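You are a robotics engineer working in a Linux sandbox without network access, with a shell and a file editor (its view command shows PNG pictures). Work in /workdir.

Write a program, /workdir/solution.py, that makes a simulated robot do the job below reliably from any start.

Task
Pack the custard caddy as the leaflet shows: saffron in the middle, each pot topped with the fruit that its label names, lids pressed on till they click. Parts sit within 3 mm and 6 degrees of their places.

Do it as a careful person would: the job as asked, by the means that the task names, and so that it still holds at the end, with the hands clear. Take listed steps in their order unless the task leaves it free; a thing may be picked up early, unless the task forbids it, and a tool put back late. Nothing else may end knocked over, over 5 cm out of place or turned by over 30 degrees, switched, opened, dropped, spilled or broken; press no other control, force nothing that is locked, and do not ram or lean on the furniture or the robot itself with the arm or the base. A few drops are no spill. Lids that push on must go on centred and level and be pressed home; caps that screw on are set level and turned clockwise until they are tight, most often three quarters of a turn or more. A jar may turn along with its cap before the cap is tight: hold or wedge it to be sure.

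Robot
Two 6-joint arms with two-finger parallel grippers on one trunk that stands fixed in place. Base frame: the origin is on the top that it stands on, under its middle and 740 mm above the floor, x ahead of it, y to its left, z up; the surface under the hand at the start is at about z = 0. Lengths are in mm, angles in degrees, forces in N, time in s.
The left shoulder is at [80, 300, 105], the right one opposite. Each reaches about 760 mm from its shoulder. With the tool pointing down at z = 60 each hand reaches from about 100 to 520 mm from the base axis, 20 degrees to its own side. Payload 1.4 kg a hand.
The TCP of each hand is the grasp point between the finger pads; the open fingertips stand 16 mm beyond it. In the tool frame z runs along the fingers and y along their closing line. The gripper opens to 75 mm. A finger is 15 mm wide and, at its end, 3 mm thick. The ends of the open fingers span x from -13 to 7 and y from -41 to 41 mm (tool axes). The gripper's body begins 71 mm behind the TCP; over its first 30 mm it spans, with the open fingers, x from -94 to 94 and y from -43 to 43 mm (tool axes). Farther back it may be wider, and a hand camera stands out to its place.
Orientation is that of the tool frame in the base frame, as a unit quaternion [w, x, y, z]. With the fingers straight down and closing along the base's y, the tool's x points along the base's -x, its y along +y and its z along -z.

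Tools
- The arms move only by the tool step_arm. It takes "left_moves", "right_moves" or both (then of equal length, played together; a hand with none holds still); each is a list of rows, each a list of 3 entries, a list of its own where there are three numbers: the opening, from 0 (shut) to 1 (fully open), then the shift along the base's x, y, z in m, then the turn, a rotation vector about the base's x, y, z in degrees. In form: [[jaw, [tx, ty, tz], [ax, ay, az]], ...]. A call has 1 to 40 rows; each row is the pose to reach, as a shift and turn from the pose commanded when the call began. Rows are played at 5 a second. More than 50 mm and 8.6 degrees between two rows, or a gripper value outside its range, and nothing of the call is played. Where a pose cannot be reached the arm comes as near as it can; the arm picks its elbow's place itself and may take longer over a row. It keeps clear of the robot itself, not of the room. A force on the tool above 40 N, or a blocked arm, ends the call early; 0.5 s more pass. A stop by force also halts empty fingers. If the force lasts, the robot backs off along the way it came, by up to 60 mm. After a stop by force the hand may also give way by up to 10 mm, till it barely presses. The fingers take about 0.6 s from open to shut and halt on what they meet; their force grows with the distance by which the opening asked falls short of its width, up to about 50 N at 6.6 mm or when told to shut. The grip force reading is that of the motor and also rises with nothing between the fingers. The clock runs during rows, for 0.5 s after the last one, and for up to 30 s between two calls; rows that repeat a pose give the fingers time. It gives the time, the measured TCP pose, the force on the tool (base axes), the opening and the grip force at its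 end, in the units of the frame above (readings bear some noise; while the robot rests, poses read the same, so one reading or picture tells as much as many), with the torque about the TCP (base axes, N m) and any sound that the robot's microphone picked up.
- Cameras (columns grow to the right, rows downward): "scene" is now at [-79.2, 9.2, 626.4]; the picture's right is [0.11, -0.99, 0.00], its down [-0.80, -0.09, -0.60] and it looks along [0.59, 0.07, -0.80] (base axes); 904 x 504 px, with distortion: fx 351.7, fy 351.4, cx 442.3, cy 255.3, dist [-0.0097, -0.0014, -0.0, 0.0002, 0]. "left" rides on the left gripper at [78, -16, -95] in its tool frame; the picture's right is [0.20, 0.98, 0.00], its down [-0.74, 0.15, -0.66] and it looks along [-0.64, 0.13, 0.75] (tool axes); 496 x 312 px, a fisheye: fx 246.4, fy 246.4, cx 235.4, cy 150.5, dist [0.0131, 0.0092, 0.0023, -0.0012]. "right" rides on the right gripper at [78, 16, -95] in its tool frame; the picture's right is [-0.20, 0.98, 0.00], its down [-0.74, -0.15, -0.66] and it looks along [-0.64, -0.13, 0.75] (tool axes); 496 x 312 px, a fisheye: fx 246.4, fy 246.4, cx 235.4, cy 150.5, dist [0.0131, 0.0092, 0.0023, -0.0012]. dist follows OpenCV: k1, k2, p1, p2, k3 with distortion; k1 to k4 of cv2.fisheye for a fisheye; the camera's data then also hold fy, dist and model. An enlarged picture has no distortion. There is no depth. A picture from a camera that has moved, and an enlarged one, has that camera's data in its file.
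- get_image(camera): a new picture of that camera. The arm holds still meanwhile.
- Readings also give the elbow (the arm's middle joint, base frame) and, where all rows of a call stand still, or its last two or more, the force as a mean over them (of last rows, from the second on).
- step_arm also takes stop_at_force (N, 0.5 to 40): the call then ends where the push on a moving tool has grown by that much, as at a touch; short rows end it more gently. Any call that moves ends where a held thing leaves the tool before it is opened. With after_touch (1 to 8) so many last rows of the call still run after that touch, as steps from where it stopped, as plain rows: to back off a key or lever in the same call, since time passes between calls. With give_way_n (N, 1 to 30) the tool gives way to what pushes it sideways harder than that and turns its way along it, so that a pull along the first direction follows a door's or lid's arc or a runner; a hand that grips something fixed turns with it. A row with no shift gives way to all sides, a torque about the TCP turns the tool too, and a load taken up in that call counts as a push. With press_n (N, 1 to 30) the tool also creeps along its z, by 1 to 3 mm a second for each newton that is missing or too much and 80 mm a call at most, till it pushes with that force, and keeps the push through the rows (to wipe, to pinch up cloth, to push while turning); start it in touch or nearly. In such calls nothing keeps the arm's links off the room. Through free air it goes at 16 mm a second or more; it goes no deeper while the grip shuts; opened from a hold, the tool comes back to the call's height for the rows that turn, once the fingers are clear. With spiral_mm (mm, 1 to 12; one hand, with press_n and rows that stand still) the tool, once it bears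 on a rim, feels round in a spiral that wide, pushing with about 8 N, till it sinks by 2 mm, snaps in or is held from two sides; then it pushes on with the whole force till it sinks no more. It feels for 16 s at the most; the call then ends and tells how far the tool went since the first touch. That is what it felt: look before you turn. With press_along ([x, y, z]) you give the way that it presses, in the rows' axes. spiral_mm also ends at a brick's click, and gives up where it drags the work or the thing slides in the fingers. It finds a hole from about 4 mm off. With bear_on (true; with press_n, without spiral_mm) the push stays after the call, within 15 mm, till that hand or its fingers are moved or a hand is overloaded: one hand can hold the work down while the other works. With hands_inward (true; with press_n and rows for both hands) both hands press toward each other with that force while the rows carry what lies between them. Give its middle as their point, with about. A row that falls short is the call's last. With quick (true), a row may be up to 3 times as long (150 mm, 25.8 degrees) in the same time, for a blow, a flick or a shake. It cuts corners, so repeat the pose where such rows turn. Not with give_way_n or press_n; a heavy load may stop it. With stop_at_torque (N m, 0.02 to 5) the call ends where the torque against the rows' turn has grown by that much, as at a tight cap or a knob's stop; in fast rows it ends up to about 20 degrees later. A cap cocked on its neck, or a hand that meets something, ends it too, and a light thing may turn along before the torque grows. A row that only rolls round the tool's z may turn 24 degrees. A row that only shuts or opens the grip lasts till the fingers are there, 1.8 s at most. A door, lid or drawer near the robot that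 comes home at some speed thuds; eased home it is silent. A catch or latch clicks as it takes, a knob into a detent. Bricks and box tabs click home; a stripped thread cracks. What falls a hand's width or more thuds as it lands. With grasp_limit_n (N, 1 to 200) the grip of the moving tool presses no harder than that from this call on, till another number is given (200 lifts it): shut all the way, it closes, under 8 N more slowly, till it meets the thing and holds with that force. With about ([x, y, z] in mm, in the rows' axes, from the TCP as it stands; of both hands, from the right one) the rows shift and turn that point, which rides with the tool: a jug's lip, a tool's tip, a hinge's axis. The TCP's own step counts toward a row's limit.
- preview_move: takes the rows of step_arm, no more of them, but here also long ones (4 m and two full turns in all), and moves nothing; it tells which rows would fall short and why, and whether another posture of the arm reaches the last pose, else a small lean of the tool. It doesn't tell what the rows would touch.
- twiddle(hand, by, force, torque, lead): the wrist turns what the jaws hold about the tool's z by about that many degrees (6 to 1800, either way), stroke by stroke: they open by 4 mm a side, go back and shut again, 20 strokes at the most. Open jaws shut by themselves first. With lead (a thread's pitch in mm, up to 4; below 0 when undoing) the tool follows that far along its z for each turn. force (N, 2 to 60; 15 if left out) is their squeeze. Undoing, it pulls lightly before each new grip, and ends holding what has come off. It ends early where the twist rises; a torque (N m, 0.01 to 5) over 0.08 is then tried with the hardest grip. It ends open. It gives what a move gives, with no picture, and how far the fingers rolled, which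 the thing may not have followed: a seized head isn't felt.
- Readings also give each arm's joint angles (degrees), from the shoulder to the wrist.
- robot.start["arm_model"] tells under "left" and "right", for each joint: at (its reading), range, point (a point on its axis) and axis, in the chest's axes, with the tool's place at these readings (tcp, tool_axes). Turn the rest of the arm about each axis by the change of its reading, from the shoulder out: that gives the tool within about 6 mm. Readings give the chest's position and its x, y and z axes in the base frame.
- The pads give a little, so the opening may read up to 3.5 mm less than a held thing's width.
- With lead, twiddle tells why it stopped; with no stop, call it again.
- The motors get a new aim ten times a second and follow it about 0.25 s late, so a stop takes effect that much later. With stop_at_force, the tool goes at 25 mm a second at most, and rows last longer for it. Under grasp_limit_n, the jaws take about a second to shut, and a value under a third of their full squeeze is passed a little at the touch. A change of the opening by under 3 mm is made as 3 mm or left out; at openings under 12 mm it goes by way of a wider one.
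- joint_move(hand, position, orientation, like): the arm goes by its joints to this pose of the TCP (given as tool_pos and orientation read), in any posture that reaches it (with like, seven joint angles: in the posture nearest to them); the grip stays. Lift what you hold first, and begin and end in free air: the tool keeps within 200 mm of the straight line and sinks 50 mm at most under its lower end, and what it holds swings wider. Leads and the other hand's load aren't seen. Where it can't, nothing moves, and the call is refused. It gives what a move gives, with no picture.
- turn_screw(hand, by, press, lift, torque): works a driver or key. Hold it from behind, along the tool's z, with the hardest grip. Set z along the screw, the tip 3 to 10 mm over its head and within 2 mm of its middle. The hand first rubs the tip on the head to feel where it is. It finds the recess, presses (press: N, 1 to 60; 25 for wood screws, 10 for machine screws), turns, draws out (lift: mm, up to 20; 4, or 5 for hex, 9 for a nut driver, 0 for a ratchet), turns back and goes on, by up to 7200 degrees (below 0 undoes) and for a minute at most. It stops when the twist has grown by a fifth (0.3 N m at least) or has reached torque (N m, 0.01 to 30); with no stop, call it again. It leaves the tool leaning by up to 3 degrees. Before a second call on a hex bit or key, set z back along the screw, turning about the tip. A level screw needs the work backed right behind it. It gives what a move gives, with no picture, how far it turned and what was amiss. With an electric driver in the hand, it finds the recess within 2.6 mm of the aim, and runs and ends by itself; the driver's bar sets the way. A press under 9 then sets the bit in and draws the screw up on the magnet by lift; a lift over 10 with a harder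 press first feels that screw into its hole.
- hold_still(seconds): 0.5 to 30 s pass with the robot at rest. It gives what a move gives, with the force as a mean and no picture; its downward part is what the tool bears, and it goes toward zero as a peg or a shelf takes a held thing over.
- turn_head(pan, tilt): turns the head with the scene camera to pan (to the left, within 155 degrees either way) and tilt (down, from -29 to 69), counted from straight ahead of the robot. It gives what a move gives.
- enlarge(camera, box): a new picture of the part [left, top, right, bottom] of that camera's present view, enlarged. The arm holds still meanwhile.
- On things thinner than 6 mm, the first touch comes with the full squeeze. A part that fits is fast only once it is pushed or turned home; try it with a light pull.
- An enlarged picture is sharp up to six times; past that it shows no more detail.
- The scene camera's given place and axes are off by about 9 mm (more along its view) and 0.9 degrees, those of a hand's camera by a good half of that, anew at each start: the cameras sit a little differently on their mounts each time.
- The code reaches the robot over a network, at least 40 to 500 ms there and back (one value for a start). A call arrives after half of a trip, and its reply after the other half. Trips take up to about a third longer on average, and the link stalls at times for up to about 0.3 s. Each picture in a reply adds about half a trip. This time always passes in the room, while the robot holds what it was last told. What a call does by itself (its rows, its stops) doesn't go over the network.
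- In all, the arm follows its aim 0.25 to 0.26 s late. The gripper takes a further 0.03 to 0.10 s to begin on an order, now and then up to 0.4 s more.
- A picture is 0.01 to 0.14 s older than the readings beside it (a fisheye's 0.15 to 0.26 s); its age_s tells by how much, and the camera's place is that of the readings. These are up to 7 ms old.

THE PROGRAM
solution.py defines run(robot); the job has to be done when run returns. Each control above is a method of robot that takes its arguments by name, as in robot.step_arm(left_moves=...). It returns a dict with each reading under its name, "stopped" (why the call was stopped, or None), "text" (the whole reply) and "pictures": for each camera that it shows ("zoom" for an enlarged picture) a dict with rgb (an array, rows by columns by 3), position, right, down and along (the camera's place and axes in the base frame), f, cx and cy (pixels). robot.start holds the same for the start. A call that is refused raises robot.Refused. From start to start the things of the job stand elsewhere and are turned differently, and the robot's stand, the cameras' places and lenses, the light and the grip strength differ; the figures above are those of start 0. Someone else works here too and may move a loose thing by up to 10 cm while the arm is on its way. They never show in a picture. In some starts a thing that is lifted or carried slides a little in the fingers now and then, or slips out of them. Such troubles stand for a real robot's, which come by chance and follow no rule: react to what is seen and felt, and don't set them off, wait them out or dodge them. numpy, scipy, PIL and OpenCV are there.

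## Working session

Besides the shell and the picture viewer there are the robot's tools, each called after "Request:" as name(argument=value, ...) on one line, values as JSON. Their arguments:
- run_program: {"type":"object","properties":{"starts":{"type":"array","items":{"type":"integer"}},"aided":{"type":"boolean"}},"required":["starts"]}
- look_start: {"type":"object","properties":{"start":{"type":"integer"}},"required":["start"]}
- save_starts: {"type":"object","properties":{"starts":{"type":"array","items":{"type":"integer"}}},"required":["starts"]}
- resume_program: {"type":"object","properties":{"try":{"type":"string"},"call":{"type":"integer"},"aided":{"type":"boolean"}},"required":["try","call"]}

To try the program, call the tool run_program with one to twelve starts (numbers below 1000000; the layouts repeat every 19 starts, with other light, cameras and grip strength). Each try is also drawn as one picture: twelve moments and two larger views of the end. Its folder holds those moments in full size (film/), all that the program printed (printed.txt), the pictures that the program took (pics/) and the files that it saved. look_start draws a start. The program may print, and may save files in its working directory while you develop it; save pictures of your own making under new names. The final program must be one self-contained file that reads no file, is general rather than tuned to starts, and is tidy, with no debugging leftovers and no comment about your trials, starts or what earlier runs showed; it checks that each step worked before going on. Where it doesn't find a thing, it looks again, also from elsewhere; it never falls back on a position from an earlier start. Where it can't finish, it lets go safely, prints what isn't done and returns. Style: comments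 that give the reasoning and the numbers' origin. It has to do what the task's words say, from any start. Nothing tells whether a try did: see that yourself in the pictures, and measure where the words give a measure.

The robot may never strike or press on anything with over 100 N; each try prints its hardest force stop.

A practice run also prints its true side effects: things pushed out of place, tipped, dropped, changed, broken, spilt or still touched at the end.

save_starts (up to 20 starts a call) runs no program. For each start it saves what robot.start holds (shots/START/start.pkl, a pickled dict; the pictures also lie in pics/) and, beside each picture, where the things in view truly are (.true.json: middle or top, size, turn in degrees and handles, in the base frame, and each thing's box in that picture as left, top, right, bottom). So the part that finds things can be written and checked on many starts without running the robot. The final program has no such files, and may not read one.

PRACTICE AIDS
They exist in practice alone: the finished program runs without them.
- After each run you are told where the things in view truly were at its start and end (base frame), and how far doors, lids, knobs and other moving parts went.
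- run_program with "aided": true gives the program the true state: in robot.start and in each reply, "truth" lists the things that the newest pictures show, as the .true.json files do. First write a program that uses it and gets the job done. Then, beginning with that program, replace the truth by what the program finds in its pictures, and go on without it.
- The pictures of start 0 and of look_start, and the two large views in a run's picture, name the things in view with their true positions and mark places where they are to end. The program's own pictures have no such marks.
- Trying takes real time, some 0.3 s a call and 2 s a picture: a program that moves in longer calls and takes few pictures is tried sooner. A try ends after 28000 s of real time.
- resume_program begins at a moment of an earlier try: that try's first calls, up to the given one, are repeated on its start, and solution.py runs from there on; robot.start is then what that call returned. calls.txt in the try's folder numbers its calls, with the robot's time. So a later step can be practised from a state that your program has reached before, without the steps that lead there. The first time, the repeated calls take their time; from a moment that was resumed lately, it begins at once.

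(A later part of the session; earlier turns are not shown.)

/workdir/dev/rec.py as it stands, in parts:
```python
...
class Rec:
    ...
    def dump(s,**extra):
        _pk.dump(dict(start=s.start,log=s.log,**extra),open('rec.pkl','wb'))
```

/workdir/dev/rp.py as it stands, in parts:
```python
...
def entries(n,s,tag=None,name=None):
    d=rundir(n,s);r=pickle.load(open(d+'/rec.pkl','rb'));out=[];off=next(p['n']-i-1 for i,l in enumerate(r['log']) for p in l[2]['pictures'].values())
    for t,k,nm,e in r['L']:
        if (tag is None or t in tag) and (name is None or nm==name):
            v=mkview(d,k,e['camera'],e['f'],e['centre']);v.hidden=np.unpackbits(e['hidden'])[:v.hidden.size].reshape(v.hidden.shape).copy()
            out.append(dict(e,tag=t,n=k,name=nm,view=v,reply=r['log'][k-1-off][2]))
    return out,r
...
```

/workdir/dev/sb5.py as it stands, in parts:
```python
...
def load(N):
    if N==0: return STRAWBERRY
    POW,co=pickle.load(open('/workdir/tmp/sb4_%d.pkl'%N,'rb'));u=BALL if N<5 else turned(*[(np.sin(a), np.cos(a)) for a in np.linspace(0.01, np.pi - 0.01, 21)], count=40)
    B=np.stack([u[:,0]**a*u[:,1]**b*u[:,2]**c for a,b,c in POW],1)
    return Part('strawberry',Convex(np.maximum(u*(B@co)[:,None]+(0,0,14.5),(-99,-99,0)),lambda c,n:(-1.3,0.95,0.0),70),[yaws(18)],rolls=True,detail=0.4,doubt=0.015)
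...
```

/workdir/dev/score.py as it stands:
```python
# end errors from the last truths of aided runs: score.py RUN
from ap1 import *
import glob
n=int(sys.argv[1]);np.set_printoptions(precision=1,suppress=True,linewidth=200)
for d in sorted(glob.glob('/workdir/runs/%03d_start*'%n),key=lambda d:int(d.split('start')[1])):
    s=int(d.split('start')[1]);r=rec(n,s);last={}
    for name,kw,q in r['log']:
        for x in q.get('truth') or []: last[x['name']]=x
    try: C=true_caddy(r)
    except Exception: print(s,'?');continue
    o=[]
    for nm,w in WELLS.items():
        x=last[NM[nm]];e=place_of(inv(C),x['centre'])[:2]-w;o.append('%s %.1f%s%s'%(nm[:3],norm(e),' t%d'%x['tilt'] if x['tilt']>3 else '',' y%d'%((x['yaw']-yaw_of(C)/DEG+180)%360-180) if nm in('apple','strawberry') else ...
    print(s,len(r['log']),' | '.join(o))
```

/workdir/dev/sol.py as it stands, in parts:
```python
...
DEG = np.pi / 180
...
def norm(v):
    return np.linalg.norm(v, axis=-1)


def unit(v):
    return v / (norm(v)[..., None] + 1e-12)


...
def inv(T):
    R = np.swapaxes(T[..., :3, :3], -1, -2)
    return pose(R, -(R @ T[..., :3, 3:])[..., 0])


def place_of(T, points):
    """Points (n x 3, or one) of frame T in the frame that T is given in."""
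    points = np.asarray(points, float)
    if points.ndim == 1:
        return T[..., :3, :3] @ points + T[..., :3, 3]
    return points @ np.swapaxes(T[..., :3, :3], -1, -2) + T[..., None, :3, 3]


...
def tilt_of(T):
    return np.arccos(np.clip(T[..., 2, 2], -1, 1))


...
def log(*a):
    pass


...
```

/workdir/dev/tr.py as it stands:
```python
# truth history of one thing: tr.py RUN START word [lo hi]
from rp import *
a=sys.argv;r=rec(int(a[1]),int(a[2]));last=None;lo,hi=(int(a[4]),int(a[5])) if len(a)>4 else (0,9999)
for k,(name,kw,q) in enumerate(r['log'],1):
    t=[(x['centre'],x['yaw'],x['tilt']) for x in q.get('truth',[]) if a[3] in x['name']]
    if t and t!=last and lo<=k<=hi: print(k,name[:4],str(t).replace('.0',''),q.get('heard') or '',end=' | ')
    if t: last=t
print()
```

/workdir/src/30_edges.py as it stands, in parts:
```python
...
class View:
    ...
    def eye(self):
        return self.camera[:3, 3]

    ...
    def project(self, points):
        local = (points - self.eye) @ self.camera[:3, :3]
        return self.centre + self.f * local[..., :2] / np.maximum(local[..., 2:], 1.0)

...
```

```bash
cd /workdir/dev && cat trace.py | head -90; for r in 30 32 39; do python3 score.py $r | grep -c "ban [0-9.]* t1"; done
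```

```text
import traceback as _tb
np.set_printoptions(suppress=True,linewidth=200,precision=1)
_L=[];_F=open('trace.txt','w');_S={}
_NM={'pot':'custard pot','lid':'dome lid','tin':'saffron tin','banana':'banana slice','grape':'seedless grape','strawberry':'ripe strawberry','apple':'apple piece','lemon':'lemon wedge'}
def _st(A,B):
    s=step_between(A,B);return '%s %s'%(s[:3].round(1),(s[3:]/DEG).round(1))
def _snap(tag,v,shape,T):
    im=np.clip(v.rgb[...,::-1]*min(2.5,130/max(v.rgb.mean(),1)),0,255).astype(np.uint8).copy()
    rows=shape.edges(place_of(inv(T),v.eye));W=place_of(T,rows[:,:3]);P=v.project(W)
    for p,o in zip(P,v.shows(W)):
        if abs(p).max()<5000: cv2.circle(im,(int(p[0]*8),int(p[1]*8)),10,(0,255,0) if o else (255,0,0),-1,cv2.LINE_AA,3)
    cv2.imwrite('dbg_%04d_%s.jpg'%(_S['R'].n,tag),im)
def _pack(v): return dict(n=v.n,camera=v.camera,f=v.f,centre=v.centre,hidden=np.packbits(v.hidden),white=v.white,screens=[(x.shape.name,x.pose) for x in v.screens])
def _truths(shape):
    R=_S['R'];j=_S['job'];tr=R.truth or [];c=[x for x in tr if x['name']=='custard caddy'] or _S.get('c');_S['c']=c
    if not c: return []
    M=j.caddy.pose@inv(standing(*c[0]['centre'][:2],0,c[0]['yaw']*DEG)@pose(p=(0,2.5,0)))
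    L=[(place_of(M,x['centre']),x['tilt']) for x in tr if x['name']==_NM[shape.name]]
    return [(p,t) for p,t in L if min([norm(y.middle-p) for y in j.packed.values() if y.shape is shape]+[99])>9]
def _true(shape,T):
    m=place_of(T,shape.solid.middle);L=_truths(shape)
    if not L: return ' TRUE none'
    p,t=min(L,key=lambda x:norm(x[0]-m));return ' TRUE off %s t%d'%((m-p).round(),t)
def _scene(th):
    j=_S['job'];return dict(supports=[(x.shape.name,x.pose) for x in j.boards+[j.caddy]+list(j.packed.values())],truths=_truths(th.shape))
_vi=View.__init__
def _vi2(self,picture,camera): _vi(self,picture,camera);self.n=picture.get('n')
View.__init__=_vi2
_wb=way_between
def way_between(*a):
    _S['way']=None;p=_wb(*a);m,q0,q1,pts,things=a
    if p is not None:
        tl=m.tool_at(p);mg=np.vstack([clearances(tl,pts,things),own_room(m,tl,pts)+12]);nm=['table']+[t.shape.name for t in things]+['own']
        bad=['%s %.1f (ends %.1f %.1f)'%(n,x.min(),x[0],x[-1]) for n,x in zip(nm,mg) if x.min()<5]
        if bad: print(_S['R'].n,'way',*bad,file=_F,flush=True)
    return p
def log(tag,*a):
    R=_S['R'];t=''
    if tag=='plan' or tag=='TROUBLE': _save()
    if tag in('caddy','inspect','in hand','placed'):
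        v,shape,f,T=a[:4];m=pose(p=shape.solid.middle)
        t='%s sc %.2f sh %.2f d %s tilt %.0f'%(shape.name,f.score,f.shown,_st(T@m,f.pose@m),tilt_of(f.pose)/DEG);_snap(tag.replace(' ','')+'_'+shape.name,v,a[4] if len(a)>4 else shape,f.pose)
        if tag in('in hand','placed'): t+=' '+_S['slid']
        _L.append((tag,R.n,shape.name,dict(camera=v.camera,f=v.f,centre=v.centre,hidden=np.packbits(v.hidden),guess=T,pose=f.pose,score=f.score)))
        if tag=='placed' and R.truth:
            c=[x for x in R.truth if x['name']=='custard caddy'];k=[x for x in R.truth if x['name']==_NM[shape.name]]
            if k:
                x=min(k,key=lambda x:norm(np.array(x['centre'])-(f.pose@m)[:3,3]));t+=' TRUE tilt %s z %s'%(x['tilt'],x['foot_top_z'])
                if c: t+=' local %s'%place_of(inv(standing(*c[0]['centre'][:2],0,c[0]['yaw']*DEG)@pose(p=(0,2.5,0))),x['centre'])+' yaw %.0f'%((x['yaw']-c[0]['yaw']+180)%360-180)+' seen %s yaw %.0f'%(place_of(inv(_S['job'].caddy.pose),(f.pose@m)[:3,3]),yaw_of(inv(_S['job'].caddy.pose)@f.pose)/DEG)
    elif tag=='survey': _S['known']=list(a[0].loose);t=' '.join('%s%s'%(x.shape.name[:3],x.middle.round().astype(int).tolist()) for x in [a[0].caddy]+a[0].loose).replace(', ',',')
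    elif tag=='search':
        v=a[1];t=' '.join('%s%s'%(x.shape.name[:3],x.middle.round().astype(int).tolist()) for x in a[0].loose if x not in _S.get('known',[])).replace(', ',',')
    elif tag=='fallen':
        v,th,f,place=a;t='%s %s t%.0f %.2f %.2f %.2f'%(th.shape.name,th.middle.round(),tilt_of(f.pose)/DEG,f.score,f.shown,likeness(v,th.shape,f.pose))+_true(th.shape,f.pose)
        _L.append((tag,R.n,th.shape.name,dict(views=[_pack(v)],pose=f.pose,place=place,**_scene(th))))
    elif tag=='pinpoint':
        vs,th,val,T=a;t='%s %s t%.0f -> t%.0f value %.2f'%(th.shape.name,th.middle.round(),tilt_of(th.pose)/DEG,tilt_of(T)/DEG,val)+_true(th.shape,T);_snap('pin_'+th.shape.name,vs[1],th.shape,T)
        _L.append((tag,R.n,th.shape.name,dict(views=[_pack(v) for v in vs],guess=th.pose,pose=T,value=val,**_scene(th))))
    elif tag=='calibrated': t='%s fingers %.2f resid %s'%(a[0].side,a[1].score,np.array([norm(step_between(c,a[0].model.tool_at(q)@a[0].model.mount)[:3]) for q,c in a[2]]).round(1))
    elif tag=='opened':
        if a[0]>-1.2: return
        t='%.1f'%a[0]
    elif tag=='slid':
        _S['slid']='(%.2f %.2f)'%a;return
    elif tag=='way':
        _S['way']=a;return
    elif tag=='plan': t='%s %s cost %.1f %s final %s lean %.0f at %s'%(a[0].name,a[1],a[2].cost,a[2].arm.side,(a[2].goal.final,a[2].goal.any_spin,HOLDS[a[0]].index(a[2].hold)),180-tilt_of(a[2].grip)/DEG,a[3].middle.round())
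    elif tag in('before grip','above','down'):
        r=a[0].reply;t='%s F %s w %.1f %s %s'%(_st(a[1],a[0].tool),r[a[0].side+'_force'],a[0].opening,a[2] if tag!='before grip' else '',r['stopped'] or '')
        t+=' '+' '.join(l for l in r['text'].splitlines() if 'sound' in l.lower() or 'click' in l.lower() or 'hear' in l.lower() or 'reach' in l.lower())
    elif tag=='slip': t='%s at %s: %s'%(a[1].thing.shape.name,a[1].thing.middle.round(),a[0].reply['stopped'])
    elif tag=='gripped': t='w %.1f f %.1f'%(a[0].opening,a[0].reply[a[0].side+'_finger_force'])
    else: t=' '.join(str(x) for x in a)
    print(R.n,tag,t,file=_F,flush=True)
_SH={x.name:x for x in (POT,LID,TIN,BANANA,GRAPE,STRAWBERRY,APPLE,LEMON,Board,Leaflet,Post,Plate,Caddy)}
def _save():
    j=_S['job'];f=lambda L:[(t.shape.name,t.pose) for t in L]
    if j.caddy is not None: _pk.dump(dict(start=_S['R'].start,caddy=j.caddy.pose,fixed=f(j.fixed),loose=f(j.loose),packed=[(p.name,w,t.pose) for (p,w),t in j.packed.items()],head=j.head.camera,arms=[(a.model.errors,a.lead,a.jaw,a.calibrated) for a in j.arms]),open('state_%04d.pkl'%_S['R'].n,'wb'))
def _load(R,fn,n):
    d=_pk.load(open(fn,'rb'));now=R.start;R.start=d['start'];j=Job(R);f=lambda L:[Thing(_SH[n],T) for n,T in L];R.n=n
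    j.caddy=Thing(Caddy,d['caddy']);j.fixed=f(d['fixed']);j.loose=f(d['loose']);j.packed={(_SH[p],w):Thing(_SH[p],T) for p,w,T in d['packed']}
    j.head=Head.__new__(Head);j.head.lens=Lens(R,'scene');j.head.camera=d['head'];j.head.calibrated=True
    r=R.hold_still(seconds=0.5)
    for a,(e,lead,jaw,c) in zip(j.arms,d['arms']):
        a.model=ArmModel(a.side,a.model.given_mount,e);a.lead,a.jaw,a.calibrated=lead,jaw,c;a.note(r)
    return j
_RESUME=None
def _experiment(job):
    try: job.pack_all();job.clear_hands()
1
1
1
```

```bash
cd /workdir/dev && sed -n 140,200p ../src/30_edges.py && cat > seed1.py <<'EOF'
from rp import *
import glob
out=[]
for n in (30,32,39,61,37):
  for d in sorted(glob.glob('/workdir/runs/%03d_start*'%n),key=lambda d:int(d.split('start')[1])):
    s=int(d.split('start')[1])
    try: E,r=entries(n,s,('inspect','placed','in hand'),'banana')
    except Exception as x: print(n,s,x);continue
    for e in E:
        th=[x for x in e['reply'].get('truth',[]) if x['name']=='banana slice']
        if not th or e['score']<0.45: continue
        T=e['pose'];v=e['view'];eye=place_of(inv(T),v.eye)-[0,0,8.15]
        z=16.3 if eye[2]>0 else 0;sight=unit(eye+[0,0,8.15-z]);cos=sight[2]*np.sign(eye[2])
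        g=np.linspace(-14,14,57);x,y=np.meshgrid(g,g);P=place_of(T,np.stack([x,y,0*x+z],-1))
        px=v.project(P).astype(np.float32);patch=cv2.remap(v.rgb,px[...,0],px[...,1],cv2.INTER_LINEAR)
        hid=cv2.remap(v.hidden,px[...,0],px[...,1],cv2.INTER_NEAREST)
        out.append(dict(run=n,s=s,n=e['n'],tag=e['tag'],cos=cos,dist=norm(eye),patch=patch,hid=hid,top=z>0,tilt=th[0]['tilt'],mtilt=tilt_of(T)/DEG,truth=th[0],score=e['score']))
pickle.dump(out,open('/workdir/tmp/seeds.pkl','wb'));print(len(out));print([o['truth'] for o in out if 80<o['tilt']<100][0])
EOF
python3 seed1.py
```

```text
    def depth(self, points):
        return (points - self.eye) @ self.camera[:3, 2]

    def project(self, points):
        local = (points - self.eye) @ self.camera[:3, :3]
        return self.centre + self.f * local[..., :2] / np.maximum(local[..., 2:], 1.0)

    def ray(self, pixel):
        flat = (np.asarray(pixel, float) - self.centre) / self.f
        return unit(flat @ self.camera[:3, :2].T + self.camera[:3, 2])

    def point_at_height(self, pixel, z):
        ray = self.ray(pixel)
        return self.eye + ray * (z - self.eye[2]) / np.minimum(ray[..., 2:], -1e-3)

    def shows(self, points):
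        pixels = self.project(points)
        shown = np.all((pixels > 2) & (pixels < self.size - 3), -1) & (self.sample(self.hidden, points) == 0)
        steps = np.array([2, 7, 15, 27, 44, 66])[:, None, None]
        for thing in self.screens:
            near = shown & (norm(points - thing.middle) < norm(thing.shape.solid.half) + steps.max())
            if near.any():
                shown[near] = thing.distance(points[near] + steps * unit(self.eye - points[near])).min(0) > 0
        return shown

    def paint(self, mask, points, margin=0.0):
        """Fills the silhouette of convex points, widened by `margin` mm, in a mask."""
        points = points[self.depth(points) > 15]
        if len(points) >= 3:
            hull = cv2.convexHull(np.clip(self.project(points), -9000, 9000).astype(np.int32))
            cv2.fillConvexPoly(mask, hull, 1)
            width = round(2 * margin * self.f / self.depth(points).mean())
            if width > 1:
                cv2.polylines(mask, [hull], True, 1, min(width, 200))
        return mask

    def hide(self, points, margin=0.0):
        self.paint(self.hidden, points, margin)


class Crossings:
    """For one shape in one view: how much of an edge there is along each sample's normal."""

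    def __init__(self, shape, T, view, basis, reach):
        rows = shape.edges(place_of(inv(T), view.eye))
        self.expected = len(rows)
        rows = rows[view.shows(place_of(T, rows[:, POINT]))]
        self.view, self.points = view, rows[:, POINT]
        points = place_of(T, self.points)
        self.pixels = view.project(points)
        along = unit(view.project(points + 0.05 * rows[:, ALONG] @ T[:3, :3].T) - self.pixels)
        across = view.project(points + 0.05 * rows[:, ACROSS] @ T[:3, :3].T) - self.pixels
        self.normal = along @ np.array([[0.0, 1], [-1, 0]])
        self.normal *= np.sign(np.sum(self.normal * across, 1))[:, None]
        self.slopes = self.slopes_at(T, basis)
        # Sample no finer than the shape's own detail, so that big soft edges look sharp.
        self.pixels_per_mm = view.f / max(view.depth(T[:3, 3]), 40.0)
        self.pitch = float(np.clip(np.round(2 * shape.detail * self.pixels_per_mm) / 2, 1, 4))
        wanted = reach * self.pixels_per_mm if reach else 2.5 * norm(self.slopes).max(initial=0)
        self.half = int(np.clip(wanted / self.pitch, 3, 90))
        self.strength = self.measure(along, rows[:, CHANGE]) if len(rows) else np.zeros((0, 2 * self.half + 1))
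616
{'name': 'banana slice', 'centre': [468.0, 76.0, 14.0], 'size': [29.0, 29.0, 16.0], 'yaw': 175.0, 'tilt': 90, 'foot_top_z': [-6.0, 35.0]}
```

```bash
cd /workdir/dev && cat > seed2.py <<'EOF'
import pickle,numpy as np,cv2
O=pickle.load(open('/workdir/tmp/seeds.pkl','rb'))
def show(L,fn,cols=24):
    ims=[]
    for o in L:
        p=o['patch'].astype(float);p=np.clip(p*170/np.median(p[18:39,18:39,1].clip(1)),0,255).astype(np.uint8)
        p=cv2.resize(p[...,::-1],(76,76));cv2.putText(p,o.get('lab','%d %.1f'%(o['s'],o['cos'])),(1,9),0,0.33,(255,0,0),1);ims.append(p)
    ims+=[0*ims[0]]*(-len(ims)%cols)
    cv2.imwrite(fn,np.vstack([np.hstack(ims[k:k+cols]) for k in range(0,len(ims),cols)]))
if __name__=='__main__':
    A=[o for o in O if o['tilt']<45 and o['tag']=='inspect'][::3][:72];B=[o for o in O if o['tilt']>135][:48];C=[o for o in O if 45<=o['tilt']<=135 and o['cos']>0.1][:48]
    print(len(A),len(B),len(C));show(A+B+C,'/workdir/tmp/m0.png')
EOF
python3 seed2.py
```

```text
72 48 47
```

View /workdir/tmp/m0.png

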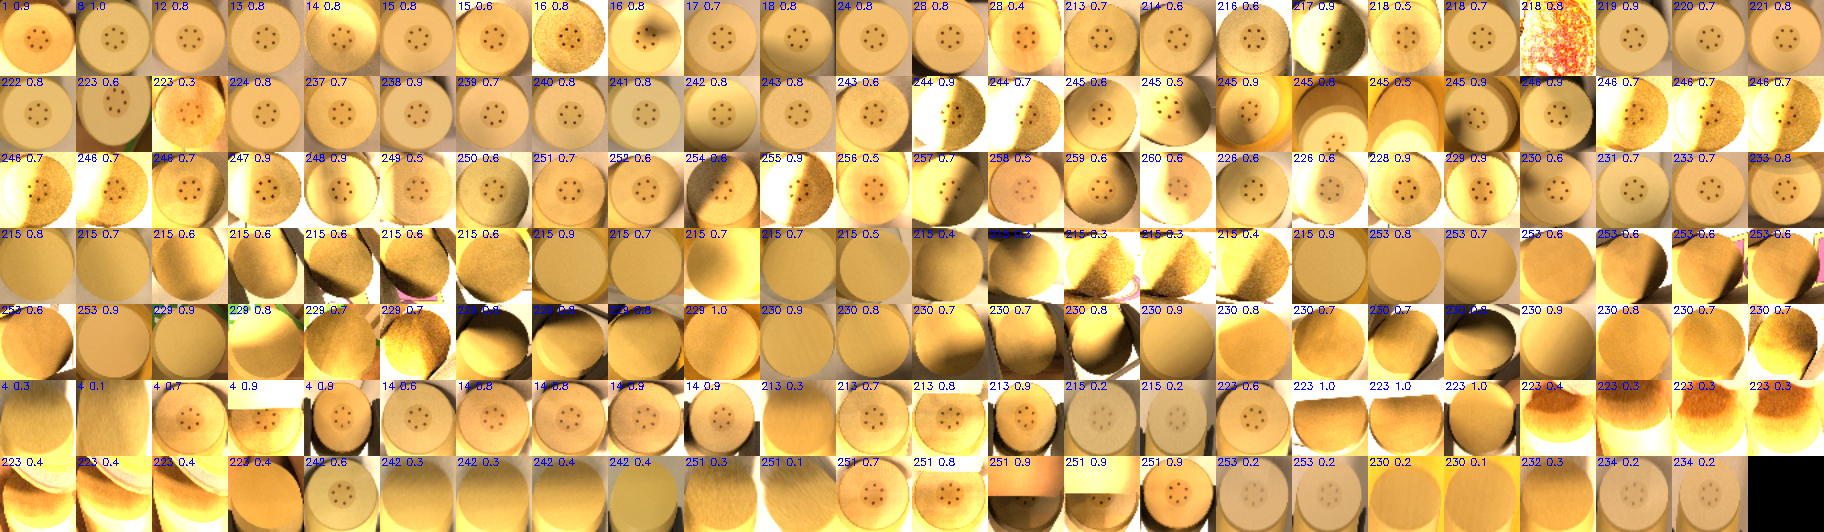

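```bash
cd /workdir/dev && cat > seed3.py <<'EOF'
from seed2 import *
def marks(o,R=3.4,s1=0.5,s2=1.3,pitch=0.5,kth=1):
    L=np.log(cv2.cvtColor(o['patch'].astype(np.float32),cv2.COLOR_RGB2GRAY)+8)
    D=cv2.GaussianBlur(L,(0,0),s2/pitch)-cv2.GaussianBlur(L,(0,0),s1/pitch)
    a=(np.arange(0,60,6)[:,None]+np.arange(0,360,60))*np.pi/180
    c=np.arange(-5,6);cx,cy=[v.ravel() for v in np.meshgrid(c,c)]
    def at(a):
        X=np.rint(28+cx[:,None,None]+R/pitch*np.cos(a)).astype(int);Y=np.rint(28+cy[:,None,None]+R/pitch*np.sin(a)).astype(int);return D[Y,X]
    v=at(a)-at(a+np.pi/6)
    return np.sort(v,-1)[...,kth].max(),np.median(abs(D[14:43,14:43])),np.median(o['patch'][20:37,20:37,1])
if __name__=='__main__':
  A=[o for o in O if o['tilt']<45 and o['mtilt']<45 and o['tag']!='in hand'];B=[o for o in O if o['tilt']>135]
  for R in (3.0,3.3,3.6,3.9):
    for kth in (1,2):
        a=np.array([marks(o,R,kth=kth) for o in A]);b=np.array([marks(o,R,kth=kth) for o in B])
        print(R,kth,'seeds',np.percentile(a[:,0],[0,1,2,5,10,50]).round(3),'plain',np.percentile(b[:,0],[50,90,95,100]).round(3))
EOF
python3 seed3.py
```

```text
3.0 1 seeds [0.012 0.017 0.025 0.1   0.157 0.221] plain [0.007 0.014 0.02  0.027]
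3.0 2 seeds [0.019 0.034 0.059 0.116 0.191 0.262] plain [0.012 0.027 0.032 0.057]
3.3 1 seeds [0.007 0.016 0.021 0.118 0.19  0.295] plain [0.007 0.017 0.021 0.024]
3.3 2 seeds [0.017 0.03  0.048 0.133 0.218 0.315] plain [0.011 0.025 0.03  0.05 ]
3.6 1 seeds [0.014 0.015 0.024 0.119 0.176 0.282] plain [0.008 0.015 0.019 0.033]
3.6 2 seeds [0.014 0.027 0.042 0.127 0.193 0.304] plain [0.012 0.027 0.032 0.039]
3.9 1 seeds [0.01  0.016 0.019 0.071 0.102 0.159] plain [0.008 0.019 0.023 0.029]
3.9 2 seeds [0.018 0.026 0.057 0.086 0.127 0.187] plain [0.013 0.03  0.037 0.059]
```

```bash
cd /workdir/dev && cat > seed4.py <<'EOF'
from seed3 import *
A=[o for o in O if o['tilt']<45 and o['mtilt']<45 and o['tag']!='in hand'];B=[o for o in O if o['tilt']>135];C=[o for o in O if 45<=o['tilt']<=135 and o['cos']>0.1]
for o in A+B+C: o['m']=marks(o,3.4);o['lab']='%d %.2f %d'%(o['s'],o['m'][0],o['m'][2])
A.sort(key=lambda o:o['m'][0]);print(len(A),[(o['s'],o['n'],o['tag'][:3],round(o['score'],2),round(o['cos'],1),round(float(o['m'][0]),2),round(float(o['m'][1]),3),int(o['m'][2])) for o in A[:24]])
C.sort(key=lambda o:o['m'][0]);print([round(float(o['m'][0]),2) for o in C])
print('noise plain',np.percentile([o['m'][1] for o in B],[50,90,100]),'level',np.percentile([o['m'][2] for o in B],[0,10,50,90,100]))
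show(A[:24]+C,'/workdir/tmp/m0.png')
EOF
python3 seed4.py
```

```text
308 [(223, 326, 'ins', np.float64(0.58), np.float64(0.2), 0.01, 0.01, 66), (223, 316, 'ins', np.float64(0.49), np.float64(0.6), 0.01, 0.01, 148), (245, 391, 'ins', np.float64(0.45), np.float64(1.0), 0.02, 0.019, 83), (245, 388, 'ins', np.float64(0.58), np.float64(0.4), 0.02, 0.007, 52), (245, 327, 'ins', np.float64(0.54), np.float64(0.6), 0.02, 0.012, 111), (245, 325, 'ins', np.float64(0.53), np.float64(0.5), 0.02, 0.014, 114), (223, 319, 'ins', np.float64(0.48), np.float64(0.4), 0.02, 0.022, 117), (245, 322, 'ins', np.float64(0.54), np.float64(0.5), 0.03, 0.023, 68), (28, 313, 'pla', np.float64(0.8), np.float64(0.4), 0.09, 0.008, 28), (256, 289, 'pla', np.float64(0.72), np.float64(0.5), 0.09, 0.009, 20), (223, 322, 'ins', np.float64(0.59), np.float64(0.3), 0.09, 0.012, 39), (258, 281, 'ins', np.float64(0.8), np.float64(0.5), 0.1, 0.008, 34), (237, 310, 'pla', np.float64(0.81), np.float64(0.5), 0.11, 0.011, 19), (245, 351, 'ins', np.float64(0.45), np.float64(0.9), 0.11, 0.017, 66), (218, 283, 'pla', np.float64(0.78), np.float64(0.5), 0.12, 0.011, 25), (239, 238, 'ins', np.float64(0.78), np.float64(0.4), 0.12, 0.012, 54), (220, 243, 'ins', np.float64(0.78), np.float64(0.5), 0.12, 0.009, 46), (223, 324, 'ins', np.float64(0.73), np.float64(0.3), 0.13, 0.011, 30), (245, 578, 'ins', np.float64(0.45), np.float64(0.9), 0.13, 0.02, 99), (218, 289, 'pla', np.float64(0.77), np.float64(0.5), 0.14, 0.012, 21), (245, 344, 'pla', np.float64(0.56), np.float64(0.5), 0.16, 0.017, 55), (260, 342, 'ins', np.float64(0.84), np.float64(0.6), 0.16, 0.011, 36), (222, 297, 'ins', np.float64(0.82), np.float64(0.6), 0.16, 0.013, 40), (218, 308, 'ins', np.float64(0.86), np.float64(0.5), 0.16, 0.012, 23)]
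[0.0, 0.0, 0.0, 0.0, 0.01, 0.01, 0.01, 0.01, 0.01, 0.01, 0.01, 0.01, 0.01, 0.01, 0.01, 0.01, 0.02, 0.02, 0.02, 0.02, 0.02, 0.03, 0.03, 0.03, 0.03, 0.04, 0.06, 0.06, 0.08, 0.09, 0.09, 0.1, 0.13, 0.14, 0.17, 0.18, 0.19, 0.19, 0.19, 0.19, 0.2, 0.21, 0.21, 0.22, 0.23, 0.23, 0.24]
noise plain [0.00600076 0.01699104 0.02655077] level [  7.   23.1  60.  132.8 155. ]
```

```bash
cd /workdir/dev && python3 tr.py 61 249 grape | cut -c1-150 | head -20; grep -n "grape" ../runs/061_start249/trace.txt | cut -c1-170 | head -20; for r in 30 32 39; do python3 score.py $r | grep -o "\(gra\|str\|app\) [0-9.]* t[0-9]*" | tr '\n' ' '; done; grep -n -A22 "^def outlooks" ../src/*.py
```

```text
1 step [([212, -403, 11], -156, 138)]  | 283 step [([212, -403, 12], -155, 138)]  | 284 step [([213, -404, 53], -155, 138)]  | 286 step [([298, -92, 9
50:106 plan pot grape cost 3.4 left final (True, True, 0) lean 15 at [304. 283.  37.]
146:273 plan grape grape cost 6.5 right final (True, True, 0) lean 0 at [ 201. -392.   11.]
147:277 inspect grape sc 0.66 sh 1.00 d [ 2.1 -1.  -3. ] [ 0.   0.  -6.5] tilt 0
148:279 inspect grape sc 0.66 sh 1.00 d [0.4 0.5 0.1] [ 0.   0.  -1.3] tilt 0
149:282 inspect grape sc 0.71 sh 1.00 d [ 0.1 -0.7  0.9] [0.  0.  1.2] tilt 0
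152:285 in hand grape sc 0.66 sh 0.60 d [ 0.1 -0.1 -0.1] [ 0. -0. -0.] tilt 1 (0.66 0.66)
153:288 in hand grape sc 0.56 sh 0.62 d [-0.8 -0.5  0.3] [ 0.   0.  -0.5] tilt 0 (0.56 0.62)
155:291 in hand grape sc 0.65 sh 0.62 d [-0.2 -0.2 -0.1] [-0.  -0.  -0.3] tilt 1 (0.65 0.61)
162:305 placed grape sc 0.79 sh 1.00 d [-0.5  2.4 -0. ] [ 0.   0.  -1.4] tilt 0 (0.79 0.81) TRUE tilt 138 z [48.0, 85.0] local [ 47.2 -50.3  66. ] yaw -129 seen [ 47.5 -5
167:312 placed grape sc 0.83 sh 0.98 d [ 0.2 -0.6 -0. ] [ 0.   0.  15.3] tilt 0 (0.83 0.83) TRUE tilt 138 z [48.0, 85.0] local [ 50.2 -50.4  66. ] yaw -128 seen [ 50.6 -4
169:316 placed grape sc 0.80 sh 1.00 d [ 0.3 -0.4 -0. ] [  0.    0.  -23.1] tilt 0 (0.80 0.80) TRUE tilt 138 z [48.0, 85.0] local [ 50.2 -50.4  66. ] yaw -128 seen [ 50.4
221:423 plan lid grape cost 3.5 right final (True, True, 0) lean 8 at [ 306. -259.   31.]
../src/60_room.py:97:def outlooks(model, point, distances, things, room, upward=0.0):
../src/60_room.py-98-    """Tool poses with `room` around the hand, from which its camera sees a point.
../src/60_room.py-99-
../src/60_room.py-100-    The point lies straight ahead, or `upward` by that angle in the picture, away from the fingers.
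../src/60_room.py-101-    """
../src/60_room.py-102-    azimuth = np.arctan2(*(point - model.foot[:3, 3])[1::-1])
../src/60_room.py-103-    heading, lean, roll, distance = grid(np.arange(-90, 91, 22.5) * DEG + azimuth, np.arange(-30, 41, 14) * DEG,
../src/60_room.py-104-                                         np.array([-24, 0, 24]) * DEG, distances)
../src/60_room.py-105-    tools = pose(tool_axes(heading, lean) @ rot_about(X, roll))
../src/60_room.py-106-    sights = tools @ model.mount @ pose(rot_about(X, upward))
../src/60_room.py-107-    tools[:, :3, 3] = point - distance[:, None] * sights[:, :3, 2] - sights[:, :3, 3]
../src/60_room.py-108-    tools, points = tools[model.slack(tools) > 2 * DEG], hand_points(FULL_OPENING, model.mount)
../src/60_room.py-109-    return tools[(own_room(model, tools, points) > 10) & (clearance(tools, points, things) > room)]
```

```bash
cd /workdir && ls && wc -l src/*.py
```

```text
__pycache__
build.sh
build_final.sh
dev
montage.py
pics
runs
shots
solution.py
src
start0
tmp
    11 src/00_head.py
    99 src/10_geometry.py
   136 src/20_kinematics.py
   326 src/30_edges.py
    77 src/35_solids.py
   255 src/40_shapes.py
   212 src/50_robot.py
   109 src/60_room.py
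   285 src/70_survey.py
   221 src/80_plan.py
   734 src/90_job.py
  2465 total
```

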